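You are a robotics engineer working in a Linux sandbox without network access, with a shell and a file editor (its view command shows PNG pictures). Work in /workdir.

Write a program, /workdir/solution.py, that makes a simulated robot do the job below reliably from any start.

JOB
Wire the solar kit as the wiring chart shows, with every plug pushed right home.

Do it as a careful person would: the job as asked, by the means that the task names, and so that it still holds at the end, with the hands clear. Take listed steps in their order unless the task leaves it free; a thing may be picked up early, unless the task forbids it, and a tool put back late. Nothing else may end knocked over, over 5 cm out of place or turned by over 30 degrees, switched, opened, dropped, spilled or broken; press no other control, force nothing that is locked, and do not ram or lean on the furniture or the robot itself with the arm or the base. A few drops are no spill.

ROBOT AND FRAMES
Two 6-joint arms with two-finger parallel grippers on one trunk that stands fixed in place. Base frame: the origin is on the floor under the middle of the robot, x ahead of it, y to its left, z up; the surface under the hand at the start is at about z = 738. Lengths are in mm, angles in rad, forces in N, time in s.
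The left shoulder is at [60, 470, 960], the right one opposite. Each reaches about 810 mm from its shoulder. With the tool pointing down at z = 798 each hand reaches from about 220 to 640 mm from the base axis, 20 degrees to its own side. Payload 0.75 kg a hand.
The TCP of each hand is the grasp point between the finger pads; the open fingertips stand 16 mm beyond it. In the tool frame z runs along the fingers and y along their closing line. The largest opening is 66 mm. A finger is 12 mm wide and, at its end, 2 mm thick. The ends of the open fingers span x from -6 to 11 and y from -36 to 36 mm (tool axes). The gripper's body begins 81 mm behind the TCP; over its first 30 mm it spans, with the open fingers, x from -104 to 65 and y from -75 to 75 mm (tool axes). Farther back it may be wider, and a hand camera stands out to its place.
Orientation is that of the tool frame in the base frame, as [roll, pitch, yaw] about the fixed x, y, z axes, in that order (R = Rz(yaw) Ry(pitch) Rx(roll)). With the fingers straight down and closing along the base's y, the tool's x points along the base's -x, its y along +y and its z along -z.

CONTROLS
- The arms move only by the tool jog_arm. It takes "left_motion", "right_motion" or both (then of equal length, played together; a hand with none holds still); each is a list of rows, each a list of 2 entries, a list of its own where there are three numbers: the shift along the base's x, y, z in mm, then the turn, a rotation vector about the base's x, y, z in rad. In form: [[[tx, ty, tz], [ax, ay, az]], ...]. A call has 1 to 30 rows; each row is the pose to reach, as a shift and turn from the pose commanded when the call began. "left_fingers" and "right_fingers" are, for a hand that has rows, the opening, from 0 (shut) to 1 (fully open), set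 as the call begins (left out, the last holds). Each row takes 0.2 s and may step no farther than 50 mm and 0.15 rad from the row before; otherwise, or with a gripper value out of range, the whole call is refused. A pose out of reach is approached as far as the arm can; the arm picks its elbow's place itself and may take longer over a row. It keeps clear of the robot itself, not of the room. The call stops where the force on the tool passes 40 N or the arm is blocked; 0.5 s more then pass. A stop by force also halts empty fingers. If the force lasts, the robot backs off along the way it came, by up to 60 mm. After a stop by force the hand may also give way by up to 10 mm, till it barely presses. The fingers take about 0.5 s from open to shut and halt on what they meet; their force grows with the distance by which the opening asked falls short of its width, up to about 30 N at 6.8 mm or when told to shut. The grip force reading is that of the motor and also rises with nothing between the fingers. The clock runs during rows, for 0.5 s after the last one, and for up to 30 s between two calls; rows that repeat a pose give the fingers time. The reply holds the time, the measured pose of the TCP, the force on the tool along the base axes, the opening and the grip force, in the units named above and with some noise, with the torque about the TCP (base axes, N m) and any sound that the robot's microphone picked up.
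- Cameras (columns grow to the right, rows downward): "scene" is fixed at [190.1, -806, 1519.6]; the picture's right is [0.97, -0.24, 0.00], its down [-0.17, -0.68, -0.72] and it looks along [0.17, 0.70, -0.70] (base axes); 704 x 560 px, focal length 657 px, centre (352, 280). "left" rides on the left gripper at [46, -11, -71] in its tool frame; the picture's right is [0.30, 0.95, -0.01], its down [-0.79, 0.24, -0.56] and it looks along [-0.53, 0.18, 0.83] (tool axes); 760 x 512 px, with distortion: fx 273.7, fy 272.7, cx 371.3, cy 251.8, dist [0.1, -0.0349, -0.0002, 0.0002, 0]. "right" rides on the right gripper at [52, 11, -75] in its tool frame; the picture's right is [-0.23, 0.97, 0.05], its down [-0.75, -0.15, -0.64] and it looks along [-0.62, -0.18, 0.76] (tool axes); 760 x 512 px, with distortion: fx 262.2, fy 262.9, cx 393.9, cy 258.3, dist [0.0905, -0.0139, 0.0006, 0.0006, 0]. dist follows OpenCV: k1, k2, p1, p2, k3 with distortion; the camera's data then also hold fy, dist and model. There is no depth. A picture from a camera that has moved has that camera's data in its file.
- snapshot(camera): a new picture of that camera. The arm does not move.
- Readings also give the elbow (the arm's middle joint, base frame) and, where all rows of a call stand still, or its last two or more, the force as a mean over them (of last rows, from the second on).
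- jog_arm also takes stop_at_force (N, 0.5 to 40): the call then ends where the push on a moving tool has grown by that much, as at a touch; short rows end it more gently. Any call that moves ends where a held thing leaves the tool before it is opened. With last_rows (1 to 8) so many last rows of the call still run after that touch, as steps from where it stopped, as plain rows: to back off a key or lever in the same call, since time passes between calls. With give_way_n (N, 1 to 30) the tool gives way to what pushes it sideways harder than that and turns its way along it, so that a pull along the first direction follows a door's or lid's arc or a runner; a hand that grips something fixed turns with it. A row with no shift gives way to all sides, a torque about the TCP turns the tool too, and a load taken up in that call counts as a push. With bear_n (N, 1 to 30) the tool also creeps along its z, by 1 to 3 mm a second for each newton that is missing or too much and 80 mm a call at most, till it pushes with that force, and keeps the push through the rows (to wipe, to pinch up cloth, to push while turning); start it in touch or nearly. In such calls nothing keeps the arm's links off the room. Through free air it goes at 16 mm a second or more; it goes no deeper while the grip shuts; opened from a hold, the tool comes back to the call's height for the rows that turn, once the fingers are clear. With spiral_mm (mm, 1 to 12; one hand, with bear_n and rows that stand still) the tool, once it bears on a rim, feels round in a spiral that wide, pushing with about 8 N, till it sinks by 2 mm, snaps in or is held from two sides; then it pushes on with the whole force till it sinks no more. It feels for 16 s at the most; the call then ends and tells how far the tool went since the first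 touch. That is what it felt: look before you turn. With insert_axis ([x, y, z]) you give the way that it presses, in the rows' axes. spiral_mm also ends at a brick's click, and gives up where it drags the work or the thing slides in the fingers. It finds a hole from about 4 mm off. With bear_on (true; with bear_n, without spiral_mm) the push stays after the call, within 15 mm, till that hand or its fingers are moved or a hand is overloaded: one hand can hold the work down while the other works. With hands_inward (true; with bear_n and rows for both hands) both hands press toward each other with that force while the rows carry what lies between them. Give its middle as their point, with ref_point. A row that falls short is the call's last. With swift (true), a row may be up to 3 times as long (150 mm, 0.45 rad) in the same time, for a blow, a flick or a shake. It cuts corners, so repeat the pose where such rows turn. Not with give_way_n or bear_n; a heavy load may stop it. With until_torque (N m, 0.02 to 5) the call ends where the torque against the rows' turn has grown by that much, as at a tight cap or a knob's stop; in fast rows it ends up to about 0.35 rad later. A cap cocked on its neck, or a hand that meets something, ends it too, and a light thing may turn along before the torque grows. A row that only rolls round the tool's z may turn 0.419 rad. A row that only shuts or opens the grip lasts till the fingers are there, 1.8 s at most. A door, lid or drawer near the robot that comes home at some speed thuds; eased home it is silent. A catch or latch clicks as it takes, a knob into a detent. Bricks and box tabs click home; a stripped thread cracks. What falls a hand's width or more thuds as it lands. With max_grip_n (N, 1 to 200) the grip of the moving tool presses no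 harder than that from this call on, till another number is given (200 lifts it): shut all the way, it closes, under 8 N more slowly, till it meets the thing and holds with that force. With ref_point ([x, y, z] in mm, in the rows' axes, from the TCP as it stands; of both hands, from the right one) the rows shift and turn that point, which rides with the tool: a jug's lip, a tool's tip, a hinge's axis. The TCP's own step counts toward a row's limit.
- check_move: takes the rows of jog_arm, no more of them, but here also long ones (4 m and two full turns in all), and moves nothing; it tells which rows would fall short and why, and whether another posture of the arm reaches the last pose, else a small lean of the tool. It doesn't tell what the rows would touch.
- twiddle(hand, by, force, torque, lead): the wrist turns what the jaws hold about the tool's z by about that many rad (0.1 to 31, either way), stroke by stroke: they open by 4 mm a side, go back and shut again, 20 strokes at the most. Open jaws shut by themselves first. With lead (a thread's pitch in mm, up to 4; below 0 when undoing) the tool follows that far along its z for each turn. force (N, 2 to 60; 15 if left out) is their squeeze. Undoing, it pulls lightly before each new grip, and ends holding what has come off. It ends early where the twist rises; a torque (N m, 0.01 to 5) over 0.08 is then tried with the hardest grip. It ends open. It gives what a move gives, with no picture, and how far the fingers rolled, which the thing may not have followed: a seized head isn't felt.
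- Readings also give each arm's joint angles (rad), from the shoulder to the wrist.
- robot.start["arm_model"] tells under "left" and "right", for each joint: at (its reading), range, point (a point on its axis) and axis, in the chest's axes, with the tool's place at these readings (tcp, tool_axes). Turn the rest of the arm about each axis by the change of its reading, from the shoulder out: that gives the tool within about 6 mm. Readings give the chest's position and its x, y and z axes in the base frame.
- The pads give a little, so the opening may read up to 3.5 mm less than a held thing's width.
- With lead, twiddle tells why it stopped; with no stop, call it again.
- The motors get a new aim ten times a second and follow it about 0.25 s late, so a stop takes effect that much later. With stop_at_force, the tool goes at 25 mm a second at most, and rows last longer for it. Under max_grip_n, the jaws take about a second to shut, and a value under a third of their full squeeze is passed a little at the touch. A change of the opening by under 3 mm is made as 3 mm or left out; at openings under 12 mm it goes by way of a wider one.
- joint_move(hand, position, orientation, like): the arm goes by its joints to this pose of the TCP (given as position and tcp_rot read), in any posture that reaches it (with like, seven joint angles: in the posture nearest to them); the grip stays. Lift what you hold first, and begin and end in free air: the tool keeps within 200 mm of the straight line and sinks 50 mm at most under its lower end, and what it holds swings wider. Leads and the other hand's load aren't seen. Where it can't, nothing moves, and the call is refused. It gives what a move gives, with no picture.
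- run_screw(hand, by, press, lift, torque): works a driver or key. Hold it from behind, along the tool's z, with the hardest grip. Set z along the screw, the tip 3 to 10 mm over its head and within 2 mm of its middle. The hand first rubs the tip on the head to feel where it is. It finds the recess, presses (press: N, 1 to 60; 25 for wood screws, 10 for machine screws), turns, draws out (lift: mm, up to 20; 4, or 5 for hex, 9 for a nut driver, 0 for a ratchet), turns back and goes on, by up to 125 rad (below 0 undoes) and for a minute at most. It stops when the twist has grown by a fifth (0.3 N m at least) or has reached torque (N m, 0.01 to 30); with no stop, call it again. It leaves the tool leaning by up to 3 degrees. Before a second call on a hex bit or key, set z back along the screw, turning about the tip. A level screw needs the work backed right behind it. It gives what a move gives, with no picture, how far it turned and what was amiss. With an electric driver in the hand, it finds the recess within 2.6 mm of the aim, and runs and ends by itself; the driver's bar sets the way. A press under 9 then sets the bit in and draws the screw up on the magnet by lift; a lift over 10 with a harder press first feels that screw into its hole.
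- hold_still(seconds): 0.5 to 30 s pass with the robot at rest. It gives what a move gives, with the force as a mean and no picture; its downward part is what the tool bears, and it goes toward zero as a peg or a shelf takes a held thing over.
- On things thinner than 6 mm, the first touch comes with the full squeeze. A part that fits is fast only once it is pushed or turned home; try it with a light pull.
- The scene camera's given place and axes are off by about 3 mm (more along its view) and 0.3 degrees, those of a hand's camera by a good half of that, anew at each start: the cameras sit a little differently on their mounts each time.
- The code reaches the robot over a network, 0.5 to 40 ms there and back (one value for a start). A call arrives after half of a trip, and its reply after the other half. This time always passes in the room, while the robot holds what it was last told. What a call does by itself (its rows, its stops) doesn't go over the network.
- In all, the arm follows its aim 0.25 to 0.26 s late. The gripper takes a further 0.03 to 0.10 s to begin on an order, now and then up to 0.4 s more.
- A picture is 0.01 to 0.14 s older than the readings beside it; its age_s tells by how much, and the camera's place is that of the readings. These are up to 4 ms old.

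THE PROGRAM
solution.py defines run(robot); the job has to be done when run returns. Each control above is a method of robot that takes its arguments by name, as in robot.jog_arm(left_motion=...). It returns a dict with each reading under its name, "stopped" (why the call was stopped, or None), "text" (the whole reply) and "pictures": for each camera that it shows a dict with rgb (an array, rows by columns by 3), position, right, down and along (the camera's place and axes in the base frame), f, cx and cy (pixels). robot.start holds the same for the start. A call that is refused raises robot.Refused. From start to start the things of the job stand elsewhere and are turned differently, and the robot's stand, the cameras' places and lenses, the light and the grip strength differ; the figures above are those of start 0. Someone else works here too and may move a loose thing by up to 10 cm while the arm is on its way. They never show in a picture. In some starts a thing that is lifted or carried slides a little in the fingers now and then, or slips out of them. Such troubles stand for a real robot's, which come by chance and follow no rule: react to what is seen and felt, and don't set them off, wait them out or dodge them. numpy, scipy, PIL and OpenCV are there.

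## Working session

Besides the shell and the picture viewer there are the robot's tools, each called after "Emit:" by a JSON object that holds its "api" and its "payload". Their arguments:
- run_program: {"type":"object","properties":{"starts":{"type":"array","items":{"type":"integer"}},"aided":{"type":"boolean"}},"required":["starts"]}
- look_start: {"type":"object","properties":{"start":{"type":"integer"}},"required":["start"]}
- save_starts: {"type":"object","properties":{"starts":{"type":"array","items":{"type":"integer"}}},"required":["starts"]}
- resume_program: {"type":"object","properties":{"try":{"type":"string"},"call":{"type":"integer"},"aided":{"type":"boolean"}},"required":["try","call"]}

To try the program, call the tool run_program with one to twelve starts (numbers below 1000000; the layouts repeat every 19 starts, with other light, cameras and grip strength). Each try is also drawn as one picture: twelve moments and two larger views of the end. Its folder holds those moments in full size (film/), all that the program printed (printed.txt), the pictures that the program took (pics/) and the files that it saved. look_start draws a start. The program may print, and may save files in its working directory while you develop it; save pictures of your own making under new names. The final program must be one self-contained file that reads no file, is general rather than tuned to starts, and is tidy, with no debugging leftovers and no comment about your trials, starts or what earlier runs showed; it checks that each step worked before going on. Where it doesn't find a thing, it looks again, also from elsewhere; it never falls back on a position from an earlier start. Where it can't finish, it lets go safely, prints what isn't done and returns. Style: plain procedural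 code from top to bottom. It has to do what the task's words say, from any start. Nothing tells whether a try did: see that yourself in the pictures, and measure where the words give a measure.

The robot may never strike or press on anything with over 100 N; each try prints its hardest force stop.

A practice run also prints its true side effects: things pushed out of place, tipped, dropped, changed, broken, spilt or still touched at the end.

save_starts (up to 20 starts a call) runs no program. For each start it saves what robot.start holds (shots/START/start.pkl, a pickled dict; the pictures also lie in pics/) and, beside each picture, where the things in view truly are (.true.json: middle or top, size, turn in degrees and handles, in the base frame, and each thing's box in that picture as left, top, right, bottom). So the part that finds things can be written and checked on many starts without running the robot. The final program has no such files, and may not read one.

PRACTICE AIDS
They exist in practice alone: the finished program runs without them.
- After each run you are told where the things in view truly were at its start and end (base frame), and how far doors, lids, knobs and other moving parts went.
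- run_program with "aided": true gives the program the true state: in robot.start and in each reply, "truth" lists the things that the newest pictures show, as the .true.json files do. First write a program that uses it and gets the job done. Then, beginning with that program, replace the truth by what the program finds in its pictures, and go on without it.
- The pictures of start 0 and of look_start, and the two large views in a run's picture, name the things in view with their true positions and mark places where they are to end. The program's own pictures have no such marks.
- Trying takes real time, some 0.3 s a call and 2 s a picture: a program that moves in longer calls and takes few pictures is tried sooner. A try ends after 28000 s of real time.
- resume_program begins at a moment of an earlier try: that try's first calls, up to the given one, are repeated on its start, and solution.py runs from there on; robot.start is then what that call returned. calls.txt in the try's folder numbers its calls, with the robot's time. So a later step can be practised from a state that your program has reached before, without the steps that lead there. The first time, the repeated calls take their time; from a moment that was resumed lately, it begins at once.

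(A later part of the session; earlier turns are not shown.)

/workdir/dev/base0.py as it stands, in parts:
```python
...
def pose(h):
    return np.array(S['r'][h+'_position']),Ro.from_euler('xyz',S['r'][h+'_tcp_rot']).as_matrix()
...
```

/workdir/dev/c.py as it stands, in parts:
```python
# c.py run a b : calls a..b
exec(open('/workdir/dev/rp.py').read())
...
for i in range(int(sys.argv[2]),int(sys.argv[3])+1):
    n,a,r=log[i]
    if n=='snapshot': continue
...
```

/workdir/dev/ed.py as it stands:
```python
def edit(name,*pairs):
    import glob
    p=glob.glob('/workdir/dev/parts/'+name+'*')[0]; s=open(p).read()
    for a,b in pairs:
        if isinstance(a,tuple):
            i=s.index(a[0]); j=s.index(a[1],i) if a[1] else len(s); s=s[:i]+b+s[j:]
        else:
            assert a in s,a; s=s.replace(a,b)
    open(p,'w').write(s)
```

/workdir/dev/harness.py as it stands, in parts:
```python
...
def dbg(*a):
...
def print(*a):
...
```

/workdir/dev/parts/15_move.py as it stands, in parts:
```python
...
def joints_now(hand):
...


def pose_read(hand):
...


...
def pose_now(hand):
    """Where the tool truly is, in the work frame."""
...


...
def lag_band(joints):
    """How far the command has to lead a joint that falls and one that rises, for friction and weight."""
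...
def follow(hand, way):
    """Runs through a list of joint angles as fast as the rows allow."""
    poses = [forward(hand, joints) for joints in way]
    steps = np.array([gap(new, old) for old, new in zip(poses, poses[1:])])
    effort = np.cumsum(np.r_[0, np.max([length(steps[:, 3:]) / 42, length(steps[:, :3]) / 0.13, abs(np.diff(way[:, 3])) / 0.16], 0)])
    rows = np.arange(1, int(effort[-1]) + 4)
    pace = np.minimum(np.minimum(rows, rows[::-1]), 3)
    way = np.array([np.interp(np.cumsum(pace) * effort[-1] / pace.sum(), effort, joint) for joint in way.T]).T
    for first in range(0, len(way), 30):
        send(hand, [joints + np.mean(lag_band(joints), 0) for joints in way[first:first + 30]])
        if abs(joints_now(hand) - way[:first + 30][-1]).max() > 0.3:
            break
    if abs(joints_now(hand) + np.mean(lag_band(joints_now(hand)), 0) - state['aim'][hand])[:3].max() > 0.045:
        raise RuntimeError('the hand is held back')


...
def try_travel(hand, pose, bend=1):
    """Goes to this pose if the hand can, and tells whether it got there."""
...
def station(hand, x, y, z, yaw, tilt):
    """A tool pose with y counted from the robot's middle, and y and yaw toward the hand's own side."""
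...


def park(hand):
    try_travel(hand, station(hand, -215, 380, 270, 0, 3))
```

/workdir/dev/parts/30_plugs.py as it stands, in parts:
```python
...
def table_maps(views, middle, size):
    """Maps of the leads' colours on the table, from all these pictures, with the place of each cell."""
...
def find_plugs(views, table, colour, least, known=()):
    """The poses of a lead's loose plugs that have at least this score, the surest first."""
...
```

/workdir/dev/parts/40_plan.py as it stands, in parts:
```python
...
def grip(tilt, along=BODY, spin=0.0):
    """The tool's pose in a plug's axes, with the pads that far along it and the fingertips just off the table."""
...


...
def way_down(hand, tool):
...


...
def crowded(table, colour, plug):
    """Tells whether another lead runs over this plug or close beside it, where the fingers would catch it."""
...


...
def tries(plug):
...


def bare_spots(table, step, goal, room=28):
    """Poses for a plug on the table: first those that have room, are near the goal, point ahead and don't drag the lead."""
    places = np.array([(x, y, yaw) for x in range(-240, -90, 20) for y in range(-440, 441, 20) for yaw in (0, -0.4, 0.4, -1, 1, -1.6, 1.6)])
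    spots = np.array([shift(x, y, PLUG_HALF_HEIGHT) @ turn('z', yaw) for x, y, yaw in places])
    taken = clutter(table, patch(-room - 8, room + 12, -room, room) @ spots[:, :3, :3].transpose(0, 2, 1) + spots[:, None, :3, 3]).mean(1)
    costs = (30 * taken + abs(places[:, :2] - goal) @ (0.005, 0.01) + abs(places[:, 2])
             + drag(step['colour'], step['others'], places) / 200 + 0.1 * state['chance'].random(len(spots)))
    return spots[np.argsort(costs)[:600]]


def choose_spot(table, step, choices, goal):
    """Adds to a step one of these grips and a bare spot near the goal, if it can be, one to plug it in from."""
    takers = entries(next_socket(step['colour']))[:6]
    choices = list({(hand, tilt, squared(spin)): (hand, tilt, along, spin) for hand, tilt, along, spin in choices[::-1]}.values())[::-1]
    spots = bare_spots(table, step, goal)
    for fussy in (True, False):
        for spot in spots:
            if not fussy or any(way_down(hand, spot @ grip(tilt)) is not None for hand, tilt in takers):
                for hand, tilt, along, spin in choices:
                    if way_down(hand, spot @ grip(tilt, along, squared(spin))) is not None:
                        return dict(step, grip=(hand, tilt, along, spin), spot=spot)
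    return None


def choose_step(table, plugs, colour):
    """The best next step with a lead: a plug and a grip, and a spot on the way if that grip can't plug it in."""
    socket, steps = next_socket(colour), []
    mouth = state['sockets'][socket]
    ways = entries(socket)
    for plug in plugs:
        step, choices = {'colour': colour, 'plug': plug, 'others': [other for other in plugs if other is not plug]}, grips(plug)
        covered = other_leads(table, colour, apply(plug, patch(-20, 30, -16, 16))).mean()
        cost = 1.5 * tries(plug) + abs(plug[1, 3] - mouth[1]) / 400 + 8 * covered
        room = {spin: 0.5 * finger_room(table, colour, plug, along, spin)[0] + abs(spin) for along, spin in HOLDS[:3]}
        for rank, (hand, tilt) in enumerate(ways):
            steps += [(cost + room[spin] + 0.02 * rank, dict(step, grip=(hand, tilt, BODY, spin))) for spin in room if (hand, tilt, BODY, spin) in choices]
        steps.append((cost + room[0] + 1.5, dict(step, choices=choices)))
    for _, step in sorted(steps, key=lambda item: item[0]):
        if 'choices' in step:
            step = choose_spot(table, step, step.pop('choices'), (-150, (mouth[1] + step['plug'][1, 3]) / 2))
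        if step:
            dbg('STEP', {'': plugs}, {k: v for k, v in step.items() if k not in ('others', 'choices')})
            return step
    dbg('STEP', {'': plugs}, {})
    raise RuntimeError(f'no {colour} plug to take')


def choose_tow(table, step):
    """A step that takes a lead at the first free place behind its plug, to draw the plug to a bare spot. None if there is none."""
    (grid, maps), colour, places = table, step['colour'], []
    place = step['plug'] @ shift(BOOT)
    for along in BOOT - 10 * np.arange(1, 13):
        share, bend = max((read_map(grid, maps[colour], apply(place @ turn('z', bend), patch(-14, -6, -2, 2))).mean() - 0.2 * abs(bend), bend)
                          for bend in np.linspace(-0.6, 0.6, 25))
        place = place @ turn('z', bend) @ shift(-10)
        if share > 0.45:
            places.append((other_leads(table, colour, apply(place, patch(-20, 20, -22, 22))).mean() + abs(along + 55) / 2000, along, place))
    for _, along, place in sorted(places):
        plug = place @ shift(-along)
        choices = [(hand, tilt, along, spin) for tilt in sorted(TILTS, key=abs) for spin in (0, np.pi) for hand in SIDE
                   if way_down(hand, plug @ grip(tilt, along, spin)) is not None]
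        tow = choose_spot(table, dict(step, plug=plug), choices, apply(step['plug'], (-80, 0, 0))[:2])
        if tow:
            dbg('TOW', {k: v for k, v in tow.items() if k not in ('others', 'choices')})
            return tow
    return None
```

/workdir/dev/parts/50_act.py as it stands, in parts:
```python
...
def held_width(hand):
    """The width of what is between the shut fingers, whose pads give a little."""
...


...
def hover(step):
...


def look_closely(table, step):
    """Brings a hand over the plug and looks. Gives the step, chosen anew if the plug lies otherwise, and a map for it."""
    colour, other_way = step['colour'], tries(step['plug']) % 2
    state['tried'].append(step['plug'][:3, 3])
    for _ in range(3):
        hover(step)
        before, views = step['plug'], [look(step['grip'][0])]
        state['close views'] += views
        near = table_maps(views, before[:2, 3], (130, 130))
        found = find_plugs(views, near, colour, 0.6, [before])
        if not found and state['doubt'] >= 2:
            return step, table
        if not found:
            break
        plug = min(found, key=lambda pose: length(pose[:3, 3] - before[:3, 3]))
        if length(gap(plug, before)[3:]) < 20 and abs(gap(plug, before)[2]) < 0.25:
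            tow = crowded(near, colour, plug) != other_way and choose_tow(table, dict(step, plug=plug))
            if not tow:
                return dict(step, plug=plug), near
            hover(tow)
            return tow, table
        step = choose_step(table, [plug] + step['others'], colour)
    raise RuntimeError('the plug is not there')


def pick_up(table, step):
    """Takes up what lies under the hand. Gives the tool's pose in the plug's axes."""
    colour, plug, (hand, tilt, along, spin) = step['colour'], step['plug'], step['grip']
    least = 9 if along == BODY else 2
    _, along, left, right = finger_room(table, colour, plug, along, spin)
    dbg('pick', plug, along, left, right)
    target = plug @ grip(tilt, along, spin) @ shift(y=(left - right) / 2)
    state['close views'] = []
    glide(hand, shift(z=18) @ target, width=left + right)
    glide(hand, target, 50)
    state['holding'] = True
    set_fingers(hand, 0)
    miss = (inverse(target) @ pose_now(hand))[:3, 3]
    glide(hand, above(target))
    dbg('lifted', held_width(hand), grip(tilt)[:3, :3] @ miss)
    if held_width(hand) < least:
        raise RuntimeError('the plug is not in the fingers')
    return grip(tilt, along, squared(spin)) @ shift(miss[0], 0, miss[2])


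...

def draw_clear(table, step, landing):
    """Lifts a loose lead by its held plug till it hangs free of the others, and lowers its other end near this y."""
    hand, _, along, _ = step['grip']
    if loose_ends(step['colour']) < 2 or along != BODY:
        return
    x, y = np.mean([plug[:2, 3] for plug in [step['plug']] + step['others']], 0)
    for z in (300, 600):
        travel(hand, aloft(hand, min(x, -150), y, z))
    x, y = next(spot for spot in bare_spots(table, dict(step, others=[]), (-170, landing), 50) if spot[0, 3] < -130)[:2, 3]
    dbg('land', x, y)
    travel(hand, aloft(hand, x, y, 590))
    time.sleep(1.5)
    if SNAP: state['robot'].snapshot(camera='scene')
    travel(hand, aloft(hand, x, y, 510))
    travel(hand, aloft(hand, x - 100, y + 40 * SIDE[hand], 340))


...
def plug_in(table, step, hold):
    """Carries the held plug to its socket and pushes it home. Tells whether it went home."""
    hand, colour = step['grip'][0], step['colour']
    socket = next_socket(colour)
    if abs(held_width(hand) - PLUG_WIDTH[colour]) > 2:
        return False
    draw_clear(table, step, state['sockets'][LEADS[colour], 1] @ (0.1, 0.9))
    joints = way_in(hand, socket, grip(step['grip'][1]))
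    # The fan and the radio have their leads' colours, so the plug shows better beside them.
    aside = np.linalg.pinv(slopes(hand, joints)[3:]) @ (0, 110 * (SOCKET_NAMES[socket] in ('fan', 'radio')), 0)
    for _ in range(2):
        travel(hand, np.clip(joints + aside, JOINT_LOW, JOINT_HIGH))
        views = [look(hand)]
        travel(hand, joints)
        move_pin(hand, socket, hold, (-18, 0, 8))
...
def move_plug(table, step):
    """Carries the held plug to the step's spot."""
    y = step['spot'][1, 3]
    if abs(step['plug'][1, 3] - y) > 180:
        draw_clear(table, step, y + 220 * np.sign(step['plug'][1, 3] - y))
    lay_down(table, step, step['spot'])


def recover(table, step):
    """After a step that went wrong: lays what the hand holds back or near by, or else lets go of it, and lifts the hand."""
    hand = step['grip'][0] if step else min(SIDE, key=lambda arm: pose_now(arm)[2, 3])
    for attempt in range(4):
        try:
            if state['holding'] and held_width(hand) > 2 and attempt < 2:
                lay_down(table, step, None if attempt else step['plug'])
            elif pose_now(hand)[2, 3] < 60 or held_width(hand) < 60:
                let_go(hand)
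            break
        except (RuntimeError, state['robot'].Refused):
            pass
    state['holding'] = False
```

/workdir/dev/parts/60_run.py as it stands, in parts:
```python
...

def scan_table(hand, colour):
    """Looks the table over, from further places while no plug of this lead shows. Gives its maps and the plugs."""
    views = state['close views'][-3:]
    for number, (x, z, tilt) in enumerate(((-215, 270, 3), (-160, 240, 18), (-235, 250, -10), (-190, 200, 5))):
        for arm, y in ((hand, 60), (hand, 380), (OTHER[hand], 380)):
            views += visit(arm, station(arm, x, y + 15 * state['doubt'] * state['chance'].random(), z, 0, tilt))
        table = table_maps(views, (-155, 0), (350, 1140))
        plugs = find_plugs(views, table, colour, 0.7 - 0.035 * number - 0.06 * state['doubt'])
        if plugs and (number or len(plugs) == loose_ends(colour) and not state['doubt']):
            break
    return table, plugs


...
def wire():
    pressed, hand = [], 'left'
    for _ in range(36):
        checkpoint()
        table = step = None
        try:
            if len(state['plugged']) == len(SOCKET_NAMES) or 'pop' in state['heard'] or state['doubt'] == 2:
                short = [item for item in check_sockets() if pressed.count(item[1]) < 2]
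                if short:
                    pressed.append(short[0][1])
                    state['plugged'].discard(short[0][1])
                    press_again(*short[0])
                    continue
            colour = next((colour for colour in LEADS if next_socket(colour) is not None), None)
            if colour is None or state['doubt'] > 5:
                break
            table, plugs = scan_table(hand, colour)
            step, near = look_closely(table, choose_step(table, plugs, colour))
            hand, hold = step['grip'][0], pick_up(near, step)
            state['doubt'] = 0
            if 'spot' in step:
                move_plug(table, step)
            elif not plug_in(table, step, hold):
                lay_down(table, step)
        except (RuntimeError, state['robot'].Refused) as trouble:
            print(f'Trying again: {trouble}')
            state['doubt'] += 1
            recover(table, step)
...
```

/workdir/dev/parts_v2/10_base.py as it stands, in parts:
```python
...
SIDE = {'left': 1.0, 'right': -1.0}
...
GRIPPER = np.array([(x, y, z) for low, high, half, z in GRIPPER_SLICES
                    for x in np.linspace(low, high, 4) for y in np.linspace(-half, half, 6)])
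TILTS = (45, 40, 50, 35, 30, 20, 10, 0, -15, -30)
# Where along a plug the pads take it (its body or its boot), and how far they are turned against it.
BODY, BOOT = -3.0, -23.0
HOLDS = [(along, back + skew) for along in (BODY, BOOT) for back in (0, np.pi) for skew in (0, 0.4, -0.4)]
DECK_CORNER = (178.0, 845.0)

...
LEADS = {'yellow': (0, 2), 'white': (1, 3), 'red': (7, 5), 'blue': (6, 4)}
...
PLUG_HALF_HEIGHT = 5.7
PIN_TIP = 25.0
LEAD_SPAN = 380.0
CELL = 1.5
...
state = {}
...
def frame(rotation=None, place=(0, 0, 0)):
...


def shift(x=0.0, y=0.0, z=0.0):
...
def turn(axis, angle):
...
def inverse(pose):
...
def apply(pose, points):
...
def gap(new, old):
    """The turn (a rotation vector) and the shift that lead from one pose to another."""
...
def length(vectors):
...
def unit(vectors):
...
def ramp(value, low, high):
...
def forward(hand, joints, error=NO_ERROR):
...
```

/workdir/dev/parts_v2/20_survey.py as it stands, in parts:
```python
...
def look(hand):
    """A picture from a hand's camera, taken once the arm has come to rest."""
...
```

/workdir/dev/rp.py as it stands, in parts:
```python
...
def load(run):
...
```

```bash
cd /workdir && python3 dev/st.py '026_*' 1
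```

```text
026_start120  y^+ y+ w>^ w^+ w+ r^+ r+ b>^ b^+ b+ OK
026_start124  y^+ y+ w>^ w^+ w+ r^+ r+ b>[w6] b^+ b~ b+ OK
026_start126  y^+ y+ w>^ w^+ w[#196 the plug is not there] w>[#210 the plug is not there] w[TOW#235][w2] w+ r^+ r+ b>^ b>^ b[w17] b^+[#483 no blue plug to take][#507 no blue plug to take][#542 no blue plug to take][#566 no blue plug to take][#590 no blue plug to take] b[w2][#609 the plug is not in the fingers][#615 Not done: no plug is home in FAN]
026_start127  y[thud#72]^+ y[w1][#105 the plug is not in the fingers] y[TOW#123][w2] y+ w> w^+ w>[w1][#240 the plug is not in the fingers] w>[TOW#266][w1][#272 the plug is not in the fingers] w>[w1][#305 the plug is not in the fingers][#321 no white plug to take] w>[TOW#336][w3] w+ r^+ r+ b^[ih#473 0.54 -32°] b^+ b+ OK
026_start128  y^+ y+ w>^ w^+ w+ r^+ r+ b>^ b^+ b+ OK
026_start130  y^+ y+ w>^ w^+ w+ r^+ r+ b>[40N#306][#306 the force on the tool passed its limit at 40 ] b>^ b^+ b+ OK
026_start131  y^+ y+ w>^ w^+ w+ r^+4 r+ b>^ b^+ b+ OK
026_start132  y^+ y y+ w>^ w[#185 the hand is held back] w^+ w> w+ r^+4 r+ b>^ b^+ b+ OK
pokes [ 0  0 55  6  2] push {9: 19, 13: 38, 17: 6}
yellow [[-240, -20, -4, 54, -114], [-240, 100, 8, 41, -80], [-180, 120, -4, 48, -165], [-220, 80, 4, 52, -71], [-240, 100, -2, 11, -87], [-140, 160, -41, 39, -30], [-160, 120, -36, 41, -55], [-180, 60, -45, -34, -104]]
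white [[-140, -160, -2, 140, 1], [-160, 40, 32, 0, -77], [-200, -320, 57, 304, 18], [-180, 60, -15, 0, -44], [-160, -320, 20, 321, 4], [-160, 60, 6, 45, -52], [-220, 100, -8, 13, -80], [-160, -260, 1, 219, -6], [-200, 100, 0, -33, -59], [-140, -160, -2, 119, 7], [-180, 40, -11, 37, -58], [-240, -200, 98, 220, 1], [-200, 100, -14, 12, -29], [-240, -200, 79, 220, 1], [-240, 140, -18, 54, -24]]
red [[-220, -100, 12, -6, 86], [-180, -100, -6, -17, 75], [-180, -100, 4, -1, 70], [-180, -180, -12, 15, 40], [-140, -160, -1, -13, 74], [-140, -160, 10, -9, 48], [-200, -120, 6, -1, 83], [-160, -240, 0, -5, 60]]
blue [[-240, 220, 100, -239, -4], [-200, -100, -46, 15, 73], [-180, -60, 39, -34, 22], [-240, 240, 53, -21, -38], [-200, 160, 61, -184, -10], [-220, -120, 107, 47, -49], [-200, -40, 39, -223, -86], [-240, 40, -5, -20, 96], [-240, 120, 57, -115, -8], [-180, -60, -20, -46, 45], [-240, 240, 139, -180, -9], [-180, -40, -42, -91, -109], [-200, 220, 51, -233, -35], [-200, -80, -6, -10, 52], [-240, 240, 54, -216, -16], [-180, -60, 1, -15, 60]]
```

```bash
cd /workdir && dev/s.sh 026_start126 | grep -v "TEXT .stopped" | sed -n '4,9p;12,30p' | cut -c1-190; dev/s.sh 026_start127 | cut -c1-190 | sed -n '2,19p'; python3 dev/top.py 026_start126 "[193,232,380,404,426,483]" 1.45; cp v/a.jpg v/b.jpg; python3 dev/top.py 026_start127 "[65,98,233,334]" 1.45; python3 -c "
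import cv2,numpy as np
cv2.imwrite('v/b.jpg',np.vstack([cv2.imread('v/b.jpg'),cv2.imread('v/a.jpg')]))"
```

```text
#135 STEP white plug:(-47 -258 -6°) grip:[right 40 B 0] spot:(-140 0 0°) | w13.00 | land -160 -320
#159 STEP white plug:(-140 1 4°) grip:[left 40 B 0] | w13.00 | land -160 60 | #175 ih [0.56 p0.7 xyz -1.1 -0.3 0.8] c1.00 | pk 2 push 17 [9.5 SNAP
#194 STEP white plug:(-154 105 -52°) grip:[left 45 B 0]
#196 PRINT Trying again: the plug is not there
#207 STEP white plug:(-206 179 -28°) grip:[left 10 B -0.40] spot:(-140 40 0°)
#210 PRINT Trying again: the plug is not there
#235 TOW {white plug:(-167 91 -72°) grip:[left 0 -53.00 0] spot:(-140 40 0°)} | w2.50
#251 STEP white plug:(-141 68 -115°) grip:[left 45 B 0] | w13.00 | #261 ih [0.62 p-0.3 xyz -0.4 -0.0 0.4] c1.00 | pk 2 push 17 [9.6 SNAP
#286 STEP red plug:(-102 -159 82°) grip:[right 45 B 0] | w18.00 | land -180 -100 | #304 ih [0.55 p-2.8 xyz 1.1 -0.3 0.4] c1.00 | pk 2 push 17 [8.2 SNAP
#323 STEP red plug:(-176 -101 70°) grip:[right 45 B 0] | w18.00 | #333 ih [0.63 p1.1 xyz 0.8 -0.2 0.7] c1.00 | pk 2 push 17 [9.3 SNAP
#352 STEP blue plug:(-56 379 6°) grip:[left 35 B 0] spot:(-140 60 0°) | w13.00 | land -240 240
#381 STEP blue plug:(-187 219 -38°) grip:[left 0 B 3.14] spot:(-140 -20 0°) | w13.00 | land -200 160
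#405 STEP blue plug:(-139 -24 -10°) grip:[right 40 B 0] | w17.40
#428 STEP blue plug:(-144 -57 -10°) grip:[right 40 B -0.40] | w13.20 | land -220 -120 | #446 ih [0.61 p-0.9 xyz 1.4 -0.5 4.3] c1.00 | pk 2 push 13 [8.6 SNAP
#483 STEP 
#483 PRINT Trying again: no blue plug to take
#507 STEP 
#507 PRINT Trying again: no blue plug to take
CHECK 0:0.89[-0.8 2:0.88[-0.6 1:0.75[0.0 3:0.86[1.4 7:0.65[-1.2 5:0.76[-0.5 6:0.60[0.5 4:0.29[3.8E
#542 STEP 
#542 PRINT Trying again: no blue plug to take
#566 STEP 
#566 PRINT Trying again: no blue plug to take
#590 STEP 
#590 PRINT Trying again: no blue plug to take
#65 STEP yellow plug:(-144 239 77°) grip:[left 45 B 0] | w13.00
#72 TEXT [heard: thud] | land -220 80 | #81 ih [0.73 p-2.0 xyz -0.3 -0.5 0.8] c0.99 | pk 2 push 13 [9.5 SNAP
#99 STEP yellow plug:(-216 132 -71°) grip:[left 45 B -0.40]
#102 TEXT [left hand out of reach, approached as far as the arm can: row 3 (row 3: the arm would meet the robot's body; short by 11.0 mm and 0.0 rad)]
#103 TEXT [left hand out of reach, approached as far as the arm can: row 3 (row 3: the arm would meet the robot's body; short by 8.0 mm and 0.0 rad)] | w1.20
#105 PRINT Trying again: the plug is not in the fingers
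#120 STEP yellow plug:(-216 132 -72°) grip:[left 45 B -0.40]
#123 TOW {yellow plug:(-194 146 -44°) grip:[left 20 -73.00 3.14] spot:(-120 220 0°)} | w2.40
#139 STEP yellow plug:(-130 188 -42°) grip:[left 45 B 0] | w13.00 | #149 ih [0.76 p-1.4 xyz 0.5 -0.2 0.2] c1.00 | pk 2 push 17 [9.9 SNAP
#174 STEP white plug:(-78 -183 17°) grip:[right -15 -23.00 0] spot:(-120 40 -23°) | w11.30
#198 STEP white plug:(-120 51 10°) grip:[left 45 B -0.40] | w13.20 | land -220 100 | #215 ih [0.56 p5.2 xyz -1.1 -0.7 1.9] c1.00 | pk 2 push 17 [9.5 SNAP
#234 STEP white plug:(-228 113 -80°) grip:[right 0 B 0] spot:(-100 60 0°)
#238 TEXT [right hand out of reach, approached as far as the arm can: row 2 (row 2: the arm would meet the robot's body; short by 11.0 mm and 0.017 rad)] | w1.20
#240 PRINT Trying again: the plug is not in the fingers
#245 REFUSED joint_move it found no way there; nothing moved
#246 TEXT [left hand out of reach, approached as far as the arm can: row 10 (row 10: the arm would meet the other arm; short by 14.0 mm and 0.0 rad)]
#263 STEP white plug:(-228 115 -81°) grip:[right 0 B 0] spot:(-100 40 0°)
#266 TOW {white plug:(-191 141 -29°) grip:[left 30 -93.00 3.14] spot:(-180 120 0°)}
```

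View /workdir/v/b.jpg

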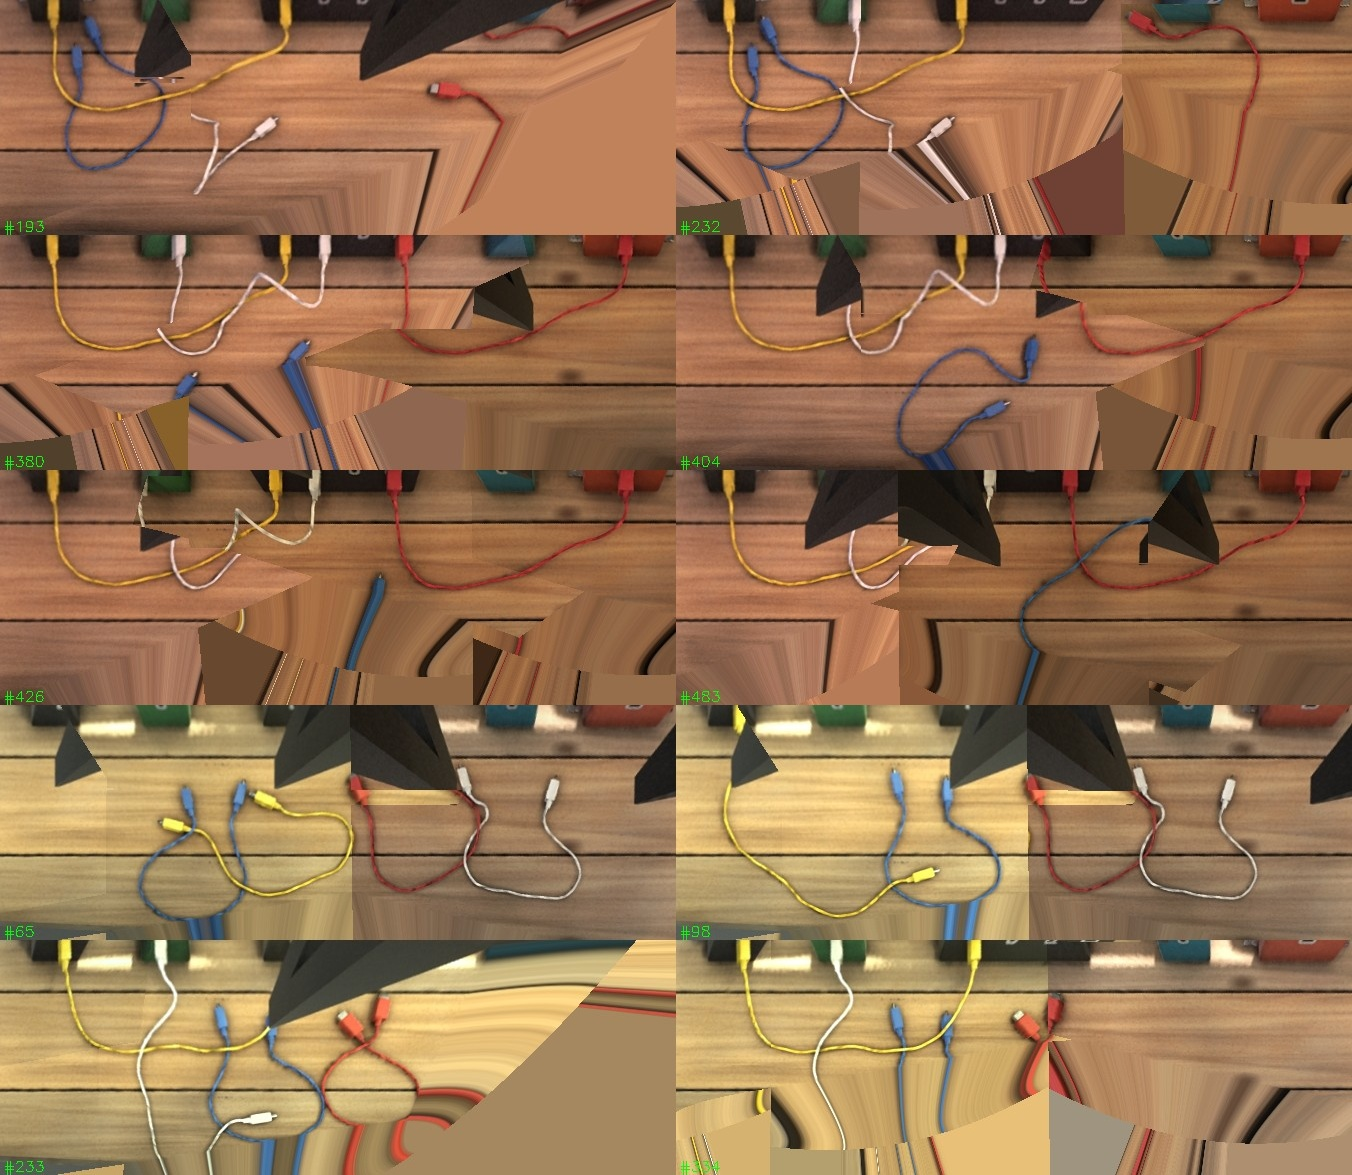

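```bash
cd /workdir && cat > dev/t36.py <<'E'
exec(open('/workdir/dev/rp.py').read())
import re
for d in sorted(glob.glob('/workdir/runs/0[012]*')):
    if not os.path.exists(d+'/log.pkl') or not os.path.exists(d+'/state.pkl'): continue
    log=pickle.load(open(d+'/log.pkl','rb')); state.update(pickle.load(open(d+'/state.pkl','rb')))
    for i,(n,a,r) in enumerate(log):
        if n=='jog_arm' and not isinstance(r,str) and "robot's body" in r['text']:
            h='left' if 'left_motion' in a else 'right'; state['now']=r; P=pose_read(h); T=inverse(state['work'])@pose_now(h)
            m=re.search(r'row (\d+): the arm would meet the robot.s body; short by (\S+)',r['text'])
            if int(m.group(1))!=len(a[h+'_motion']): continue
            c=lambda P:length(np.maximum(apply(P,GRIPPER)[:,::2]-DECK_CORNER,0))
            print(d[-12:],i,h,m.group(2),P[:3,3].round(),'z',P[:3,2],'x',P[:3,0],'read',c(P).min().round(),GRIPPER[c(P).argmin()],'true',c(T).min().round())
E
python3 dev/t36.py; python3 dev/c.py 026_start130 300 311 | cut -c1-75,118-170; python3 dev/c.py 026_start132 179 187 | cut -c1-75,118-170; grep -h "STEP" runs/026_start130/dbg.txt | sed -n 8p | cut -c1-200;  python3 dev/sc.py 026_start130 "range(298,330)" 0.45; cp v/a.jpg v/c.jpg; python3 dev/sc.py 026_start126 "[196,234,407,446]" 0.45; cp v/a.jpg v/d.jpg;  python3 dev/sc.py 026_start132 "range(172,192)" 0.45;  python3 -c "
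import cv2,numpy as np
a=[cv2.imread('v/%s.jpg'%n) for n in 'cda']; w=max(x.shape[1] for x in a)
cv2.imwrite('v/a.jpg',np.vstack([np.pad(x,((0,0),(0,w-x.shape[1]),(0,0))) for x in a]))"
```

```text
300 joint left 0 xyz [-127.  340.   79.] z-axis [ 0.72 -0.05 -0.7 ] q [ 0.41.] w 65.8 
302 jog_a left 4 xyz [-102.  335.   37.] z-axis [ 0.71 -0.06 -0.71] q [ 0.4.  2.] w 26.9 
303 jog_a left 4 xyz [-102.  336.   19.] z-axis [ 0.71 -0.06 -0.7 ] q [ 0.4.  9.] w 26.9 
304 jog_a left 2 xyz [-100.  340.   19.] z-axis [ 0.71 -0.05 -0.7 ] q [ 0.4.  5.] w 11.7 
305 jog_a left 4 xyz [-131.  338.   74.] z-axis [ 0.71 -0.06 -0.7 ] q [ 0.4. -1.] w 11.7 
306 jog_a left 9 xyz [-106.  331.  184.] z-axis [ 0.67 -0.16 -0.73] q [ 0.4. -6.] w 11.7 
307 jog_a left 7 xyz [-117.  340.   92.] z-axis [ 0.74 -0.06 -0.67] q [ 0.40.] w 11.7 
308 jog_a left 5 xyz [-94. 337.  28.] z-axis [ 0.73 -0.06 -0.68] q [ 0.44  2.] w 11.7 
309 jog_a left 2 xyz [-93. 336.  28.] z-axis [ 0.73 -0.06 -0.68] q [ 0.44  1.] w 25.8 
310 jog_a left 4 xyz [-116.  339.   92.] z-axis [ 0.75 -0.05 -0.66] q [ 0.4. -3.] w 25.8 
311 joint left 0 xyz [-147.  337.  143.] z-axis [ 0. -0. -1.] q [ 0.41  0.4 w 25.8 
180 jog_a left 4 xyz [-173.   20.   36.] z-axis [ 0.71  0.02 -0.71] q [ 1.2.  1.] w 26.7 
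181 jog_a left 3 xyz [-174.   20.   19.] z-axis [ 0.7   0.02 -0.71] q [ 1.2.  2.] w 27.0 
182 jog_a left 2 xyz [-173.   19.   19.] z-axis [ 0.71  0.02 -0.71] q [ 1.2.  1.] w 11.8 
183 jog_a left 4 xyz [-199.   20.   74.] z-axis [ 0.71  0.02 -0.71] q [ 1.2. -1.] w 11.8 
184 jog_a left 12 xyz [-175. -115.  282.] z-axis [ 0.56 -0.74 -0.37] q [ 1.1. -2.] w 11.8 
185 jog_a left 10 xyz [-229.  -41.  581.] z-axis [ 0.59 -0.8  -0.11] q [1.1] w 11.8 
186 jog_a left 15 xyz [-200.   18.   84.] z-axis [ 0.71  0.01 -0.7 ] q [ 1.1.  1.] w 11.8 
187 jog_a left 4 xyz [-173.   19.   20.] z-axis [ 0.71  0.02 -0.71] q [ 1.2.  4.] w 11.8 
#299 t425 STEP {:[(-91 336 -4°) (-45 381 14°)]} {colour:blue plug:(-91 336 -4°) grip:[left 45 -3.00 0] spot:(-200 40 0°)}
```

View /workdir/v/a.jpg

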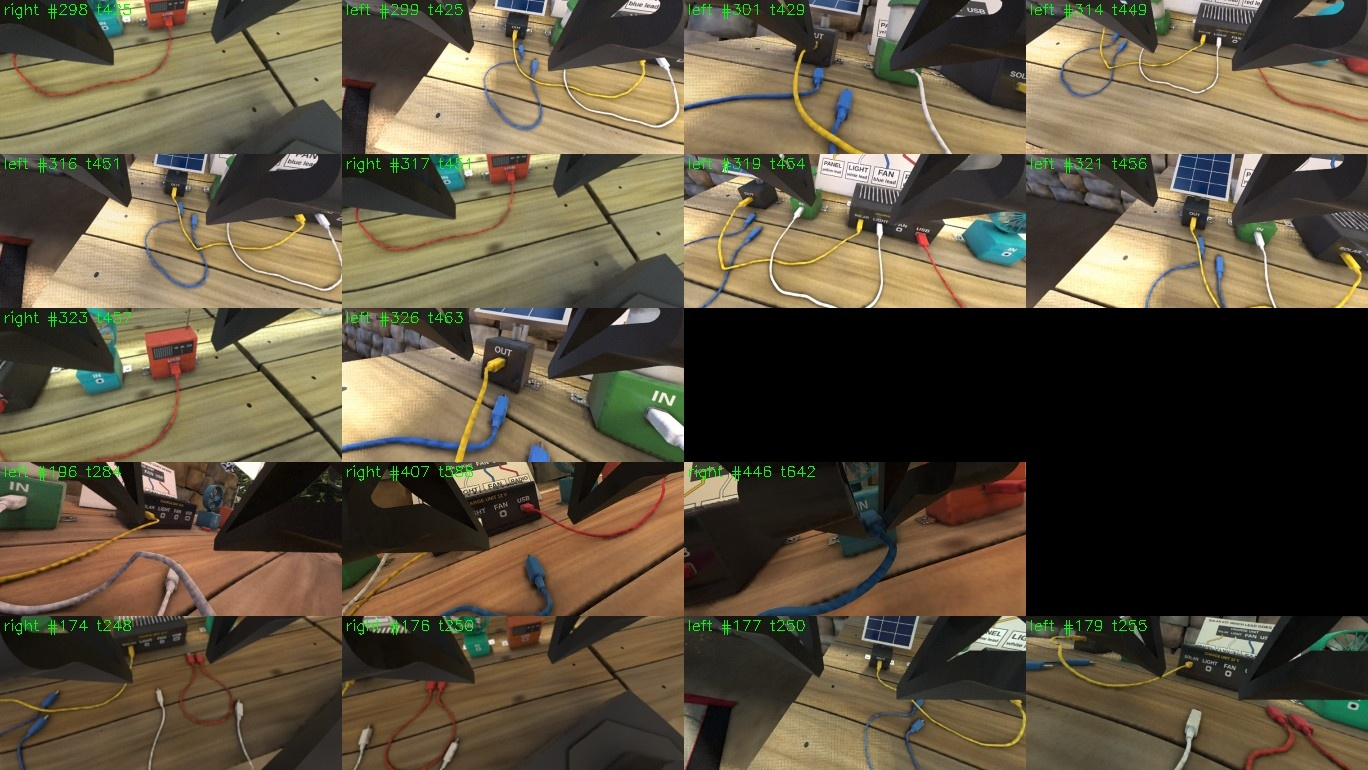

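```bash
cd /workdir && sed -i "/if int(m.group(1))!=/d; s/if n=='jog_arm' and not isinstance(r,str) and/if n=='jog_arm' and not isinstance(r,str) and 'sockets' in state and/" dev/t36.py && python3 dev/t36.py | cut -c1-170; cat > dev/t37.py <<'E'
exec(open('/workdir/dev/rp.py').read())
V,T,log=load('026_start132')
for i in (184,185):
    n,a,r=log[i]; state['now']=r; print(joints_now('left'),r['left_position'],r['left_force'],np.round(a['left_motion'][-1][0]),np.round(a['left_motion'][-1][1],2),[l for l in r['text'].split('\n') if not l.startswith(('left_','right_','chest'))])
E
python3 dev/t37.py
```

```text
s/017_start0 282 left 13.0 [283. 279. 790.] z [ 0.67 -0.2  -0.72] x [-0.7   0.18 -0.7 ] read 0.0 [  40.  -75. -105.] true 0.0
s/017_start0 332 left 9.0 [287. 216. 814.] z [ 0.74 -0.01 -0.67] x [-0.67 -0.02 -0.74] read 0.0 [  52.67   30.   -105.  ] true 0.0
026_start127 102 left 11.0 [247.  24. 774.] z [-0.04 -0.68 -0.73] x [ 0.12  0.72 -0.68] read 1.0 [  15.  -75. -105.] true 9.0
026_start127 103 left 8.0 [247.  27. 776.] z [-0.04 -0.69 -0.73] x [ 0.12  0.72 -0.69] read 1.0 [  15.  -75. -105.] true 10.0
026_start127 238 right 11.0 [250. -21. 760.] z [-0.   -0.02 -1.  ] x [-0.17  0.99 -0.02] read 6.0 [ 40. -60. -78.] true 6.0
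026_start127 269 left 4.0 [211.  56. 774.] z [-0.39  0.28 -0.88] x [ 0.77 -0.43 -0.48] read 13.0 [-30.  60. -78.] true 18.0
026_start127 303 right 3.0 [250. -21. 760.] z [-0.   -0.02 -1.  ] x [-0.15  0.99 -0.02] read 8.0 [ 40. -60. -78.] true 7.0
[ 1.18  0.74  0.98 -0.02  0.24  0.04] [339.0, -202.7, 1020.3] [-1.0, -0.5, -1.9] [  -4. -129.  223.] [-0.27 -0.37 -0.93] ['time: 263.4', "left joints allow a turn about the tool's z of: [3.142, -2.967]"]
[1.18 0.38 0.76 0.   0.56 0.02] [305.1, -117.0, 1318.8] [0.5, -0.1, -1.7] [-41.  99. 293.] [-0.24 -0.1   0.  ] ['time: 266.0', "left joints allow a turn about the tool's z of: [2.967, -2.967]"]
```

```bash
cd /workdir && python3 - <<'E'
exec(open('dev/ed.py').read())
edit('10',("DECK_CORNER = (178.0, 845.0)","DECK_CORNER = (190.0, 852.0)"),
("""(its body or its boot), and how far they are turned against it.
BODY, BOOT = -3.0, -23.0""","""(its body, its boot or its cable), and how far they are turned against it.
BODY, BOOT, CABLE = -3.0, -23.0, -55.0"""))
edit('15',("""    if abs(joints_now(hand) + np.mean(lag_band(joints_now(hand)), 0) - state['aim'][hand])[:3].max() > 0.045:
""","""    reached = forward(hand, joints_now(hand) + np.mean(lag_band(joints_now(hand)), 0))
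    if length(gap(reached, forward(hand, state['aim'][hand]))[3:]) > 20:
"""),
('''def park(hand):
    try_travel(hand, station(hand, -215, 380, 270, 0, 3))
''','''def park(hand):
    try_travel(hand, station(hand, *PARKING))


def busy_hand():
    return max(SIDE, key=lambda hand: length(gap(pose_now(hand), station(hand, *PARKING))[3:]))
'''))
edit('10',("DECK_CORNER =","PARKING = (-215, 380, 270, 0, 3)\nDECK_CORNER ="))
edit('40',
("""    costs = (30 * taken +""","""    cramped = ramp(apply(inverse(state['work']), spots[:, :3, 3])[:, 0], 335, 235)
    costs = (30 * taken + 8 * cramped +"""),
("""abs(places[:, 2])
             + drag""","""abs(places[:, 2])
             + drag"""),
("""    raise RuntimeError(f'no {colour} plug to take')
""","""    return None
"""),
(('def choose_tow(',None),'''def cable_holds(table, colour, end):
    """Goes through the places where a lead lies with nothing beside it, from the one nearest to its end.

    Gives for each the pose that a plug would have just ahead of it, and the grips that reach it."""
    grid, maps = table
    x, y = CELL * np.mgrid[-15:16, -15:16]
    yaws, scores = np.radians(np.arange(-90, 90, 15)), []
    for yaw in yaws:
        along, across = abs(x * np.cos(yaw) + y * np.sin(yaw)), abs(y * np.cos(yaw) - x * np.sin(yaw))
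        on, beside = (along < 10) & (across < 1.6), (along < 15) & (across > 5.5) & (across < 18)
        scores.append(cv2.filter2D(maps[colour], -1, on / on.sum()) - 3 * cv2.filter2D(sum(maps.values()), -1, beside / beside.sum()))
    best, yaw = np.max(scores, 0), yaws[np.argmax(scores, 0)]
    free = (best > 0.45) & (best == ndimage.maximum_filter(best, 5))
    for place, angle in sorted(zip(grid[free], yaw[free]), key=lambda item: length(item[0] - end)):
        plug = min((frame(None, place) @ turn('z', angle + flip) @ shift(-CABLE) for flip in (0, np.pi)), key=lambda pose: length(pose[:3, 3] - end))
        yield plug, [(hand, tilt, CABLE, spin) for tilt in sorted(TILTS, key=abs) for spin in (0, np.pi) for hand in SIDE
                     if way_down(hand, plug @ grip(tilt, CABLE, spin)) is not None]


def choose_tow(table, step):
    """A step that takes a lead by its cable, to draw its plug back to a bare spot. None if there is none."""
    for plug, choices in cable_holds(table, step['colour'], apply(step['plug'], (BOOT, 0, 0))):
        if choices and length(gap(plug, step['plug'])[3:]) < 80:
            return choose_spot(table, dict(step, plug=plug), choices, apply(step['plug'], (-80, 0, 0))[:2])
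    return None


def choose_haul(table, colour):
    """A step that draws a lead in by its cable, for when no plug of it can be seen or reached. None if there is none."""
    goal = state['sockets'][next((socket for socket in LEADS[colour] if socket in state['plugged']), LEADS[colour][1])] - (70, 0, 0)
    for plug, choices in cable_holds(table, colour, (-700, state['chance'].normal(-0.5 * goal[1], 100), 0)):
        way = unit((goal - apply(plug, (CABLE, 0, 0)))[:2])
        for spot in (shift(*far * way) @ plug for far in (150, 110, 70)):
            for choice in choices:
                if way_down(choice[0], spot @ grip(*choice[1:])) is not None:
                    return {'colour': colour, 'plug': plug, 'others': [], 'grip': choice, 'spot': spot}
    return None
'''))
edit('50',
(('def look_closely(','def pick_up'),'''def look_closely(table, step):
    """Brings a hand over the plug and looks. Gives the step, chosen anew if the plug lies otherwise, and a map for it."""
    colour, other_way = step['colour'], tries(step['plug']) % 2
    state['tried'].append(step['plug'][:3, 3])
    for _ in range(3):
        hover(step)
        before, views = step['plug'], [look(step['grip'][0])]
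        state['close views'] += views
        near = table_maps(views, before[:2, 3], (130, 130))
        found = find_plugs(views, near, colour, 0.6, [before])
        if not found and state['doubt'] < 2:
            break
        plug = min(found, key=lambda pose: length(pose[:3, 3] - before[:3, 3]), default=before)
        if length(gap(plug, before)[3:]) < 20 and abs(gap(plug, before)[2]) < 0.25:
            tow = crowded(near, colour, plug) != other_way and choose_tow(table, dict(step, plug=plug))
            return (tow, table) if tow else (dict(step, plug=plug), near if found else table)
        step = choose_step(table, [plug] + step['others'], colour)
        if not step:
            break
    raise RuntimeError('the plug is not there')


'''),
('''    """Takes up what lies under the hand. Gives the tool's pose in the plug's axes."""''','''    """Takes a plug or its cable off the table. Gives the tool's pose in the plug's axes."""'''),
('''    least = 9 if along == BODY else 2
''','''    least = 9 if along == BODY else THINNEST
    if along == CABLE:
        dbg('TOW', step)
        hover(step)
'''),("held_width(hand) > 2 ","held_width(hand) > THINNEST "),
("def draw_clear(table, step, landing):","def draw_clear(table, step, landing, goal):"),
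('''lowers its other end near this y."""''','''lowers its other end.

    That end comes down near the landing's y, and at an easy distance from the goal of the held plug."""'''),
("""    x, y = next(spot for spot in bare_spots(table, dict(step, others=[]), (-170, landing), 50) if spot[0, 3] < -130)[:2, 3]
""","""    places = bare_spots(table, dict(step, others=[]), (-170, landing), 50)[:, :2, 3]
    x, y = places[np.argmax((places[:, 0] < -110) & (abs(length(places - goal[:2]) - 260) < 100))]
"""),
("@ (0.1, 0.9))","@ (0.1, 0.9), state['sockets'][socket])"),
("np.sign(step['plug'][1, 3] - y))","np.sign(step['plug'][1, 3] - y), step['spot'][:, 3])"))
edit('10',("PIN_TIP =","THINNEST = 1.7\nPIN_TIP ="))
edit('60',("def scan_table(hand, colour):","def scan_table(colour):"),
("    views = state['close views'][-3:]\n","    views, hand = state['close views'][-3:], busy_hand()\n"),
("(-155, 0), (350, 1140)","(-170, 0), (380, 1140)"),
("pressed, hand = [], 'left'","pressed = []"),("state['doubt'] == 2","state['doubt'] in (1, 4)"),
(("            table, plugs = scan_table(hand, colour)","            state['doubt'] = 0"),'''            table, plugs = scan_table(colour)
            step, near = choose_step(table, plugs, colour), table
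            if step and state['doubt'] != 4:
                step, near = look_closely(table, step)
            elif state['doubt']:
                step = choose_haul(table, colour)
            if not step:
                raise RuntimeError(f'no {colour} plug to take')
            hold = pick_up(near, step)
'''))
edit('50',("step['grip'][0] if step else min(SIDE, key=lambda arm: pose_now(arm)[2, 3])","step['grip'][0] if state['holding'] and step else busy_hand()"))
E
python3 - <<'E'
import pickle,glob
for d in sorted(glob.glob('/workdir/runs/026*')):
    log=pickle.load(open(d+'/log.pkl','rb'))
    print(d[-3:],sorted({min(r['left_width'],r['right_width']) for n,a,r in log if not isinstance(r,str) and 'left_width' in r})[:6])
E
grep checkpoint runs/026_start126/dbg.txt | sed -n 12,16p
```

```text
120 [11.9, 12.0, 16.9, 25.9, 26.6, 26.7]
124 [4.4, 11.0, 11.9, 16.9, 18.5, 24.9]
126 [1.2, 1.3, 1.4, 11.8, 12.0, 14.6]
127 [0.0, 1.2, 1.4, 10.1, 11.8, 12.0]
128 [12.1, 16.8, 25.7, 26.9, 30.8, 32.0]
130 [11.7, 12.0, 16.8, 25.8, 26.9, 27.1]
131 [11.8, 11.9, 16.8, 16.9, 17.1, 25.9]
132 [10.8, 11.8, 12.1, 16.7, 17.1, 22.0]
#370 t531 checkpoint
#400 t580 checkpoint
#417 t602 checkpoint
#460 t661 checkpoint
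#483 t684 checkpoint
```

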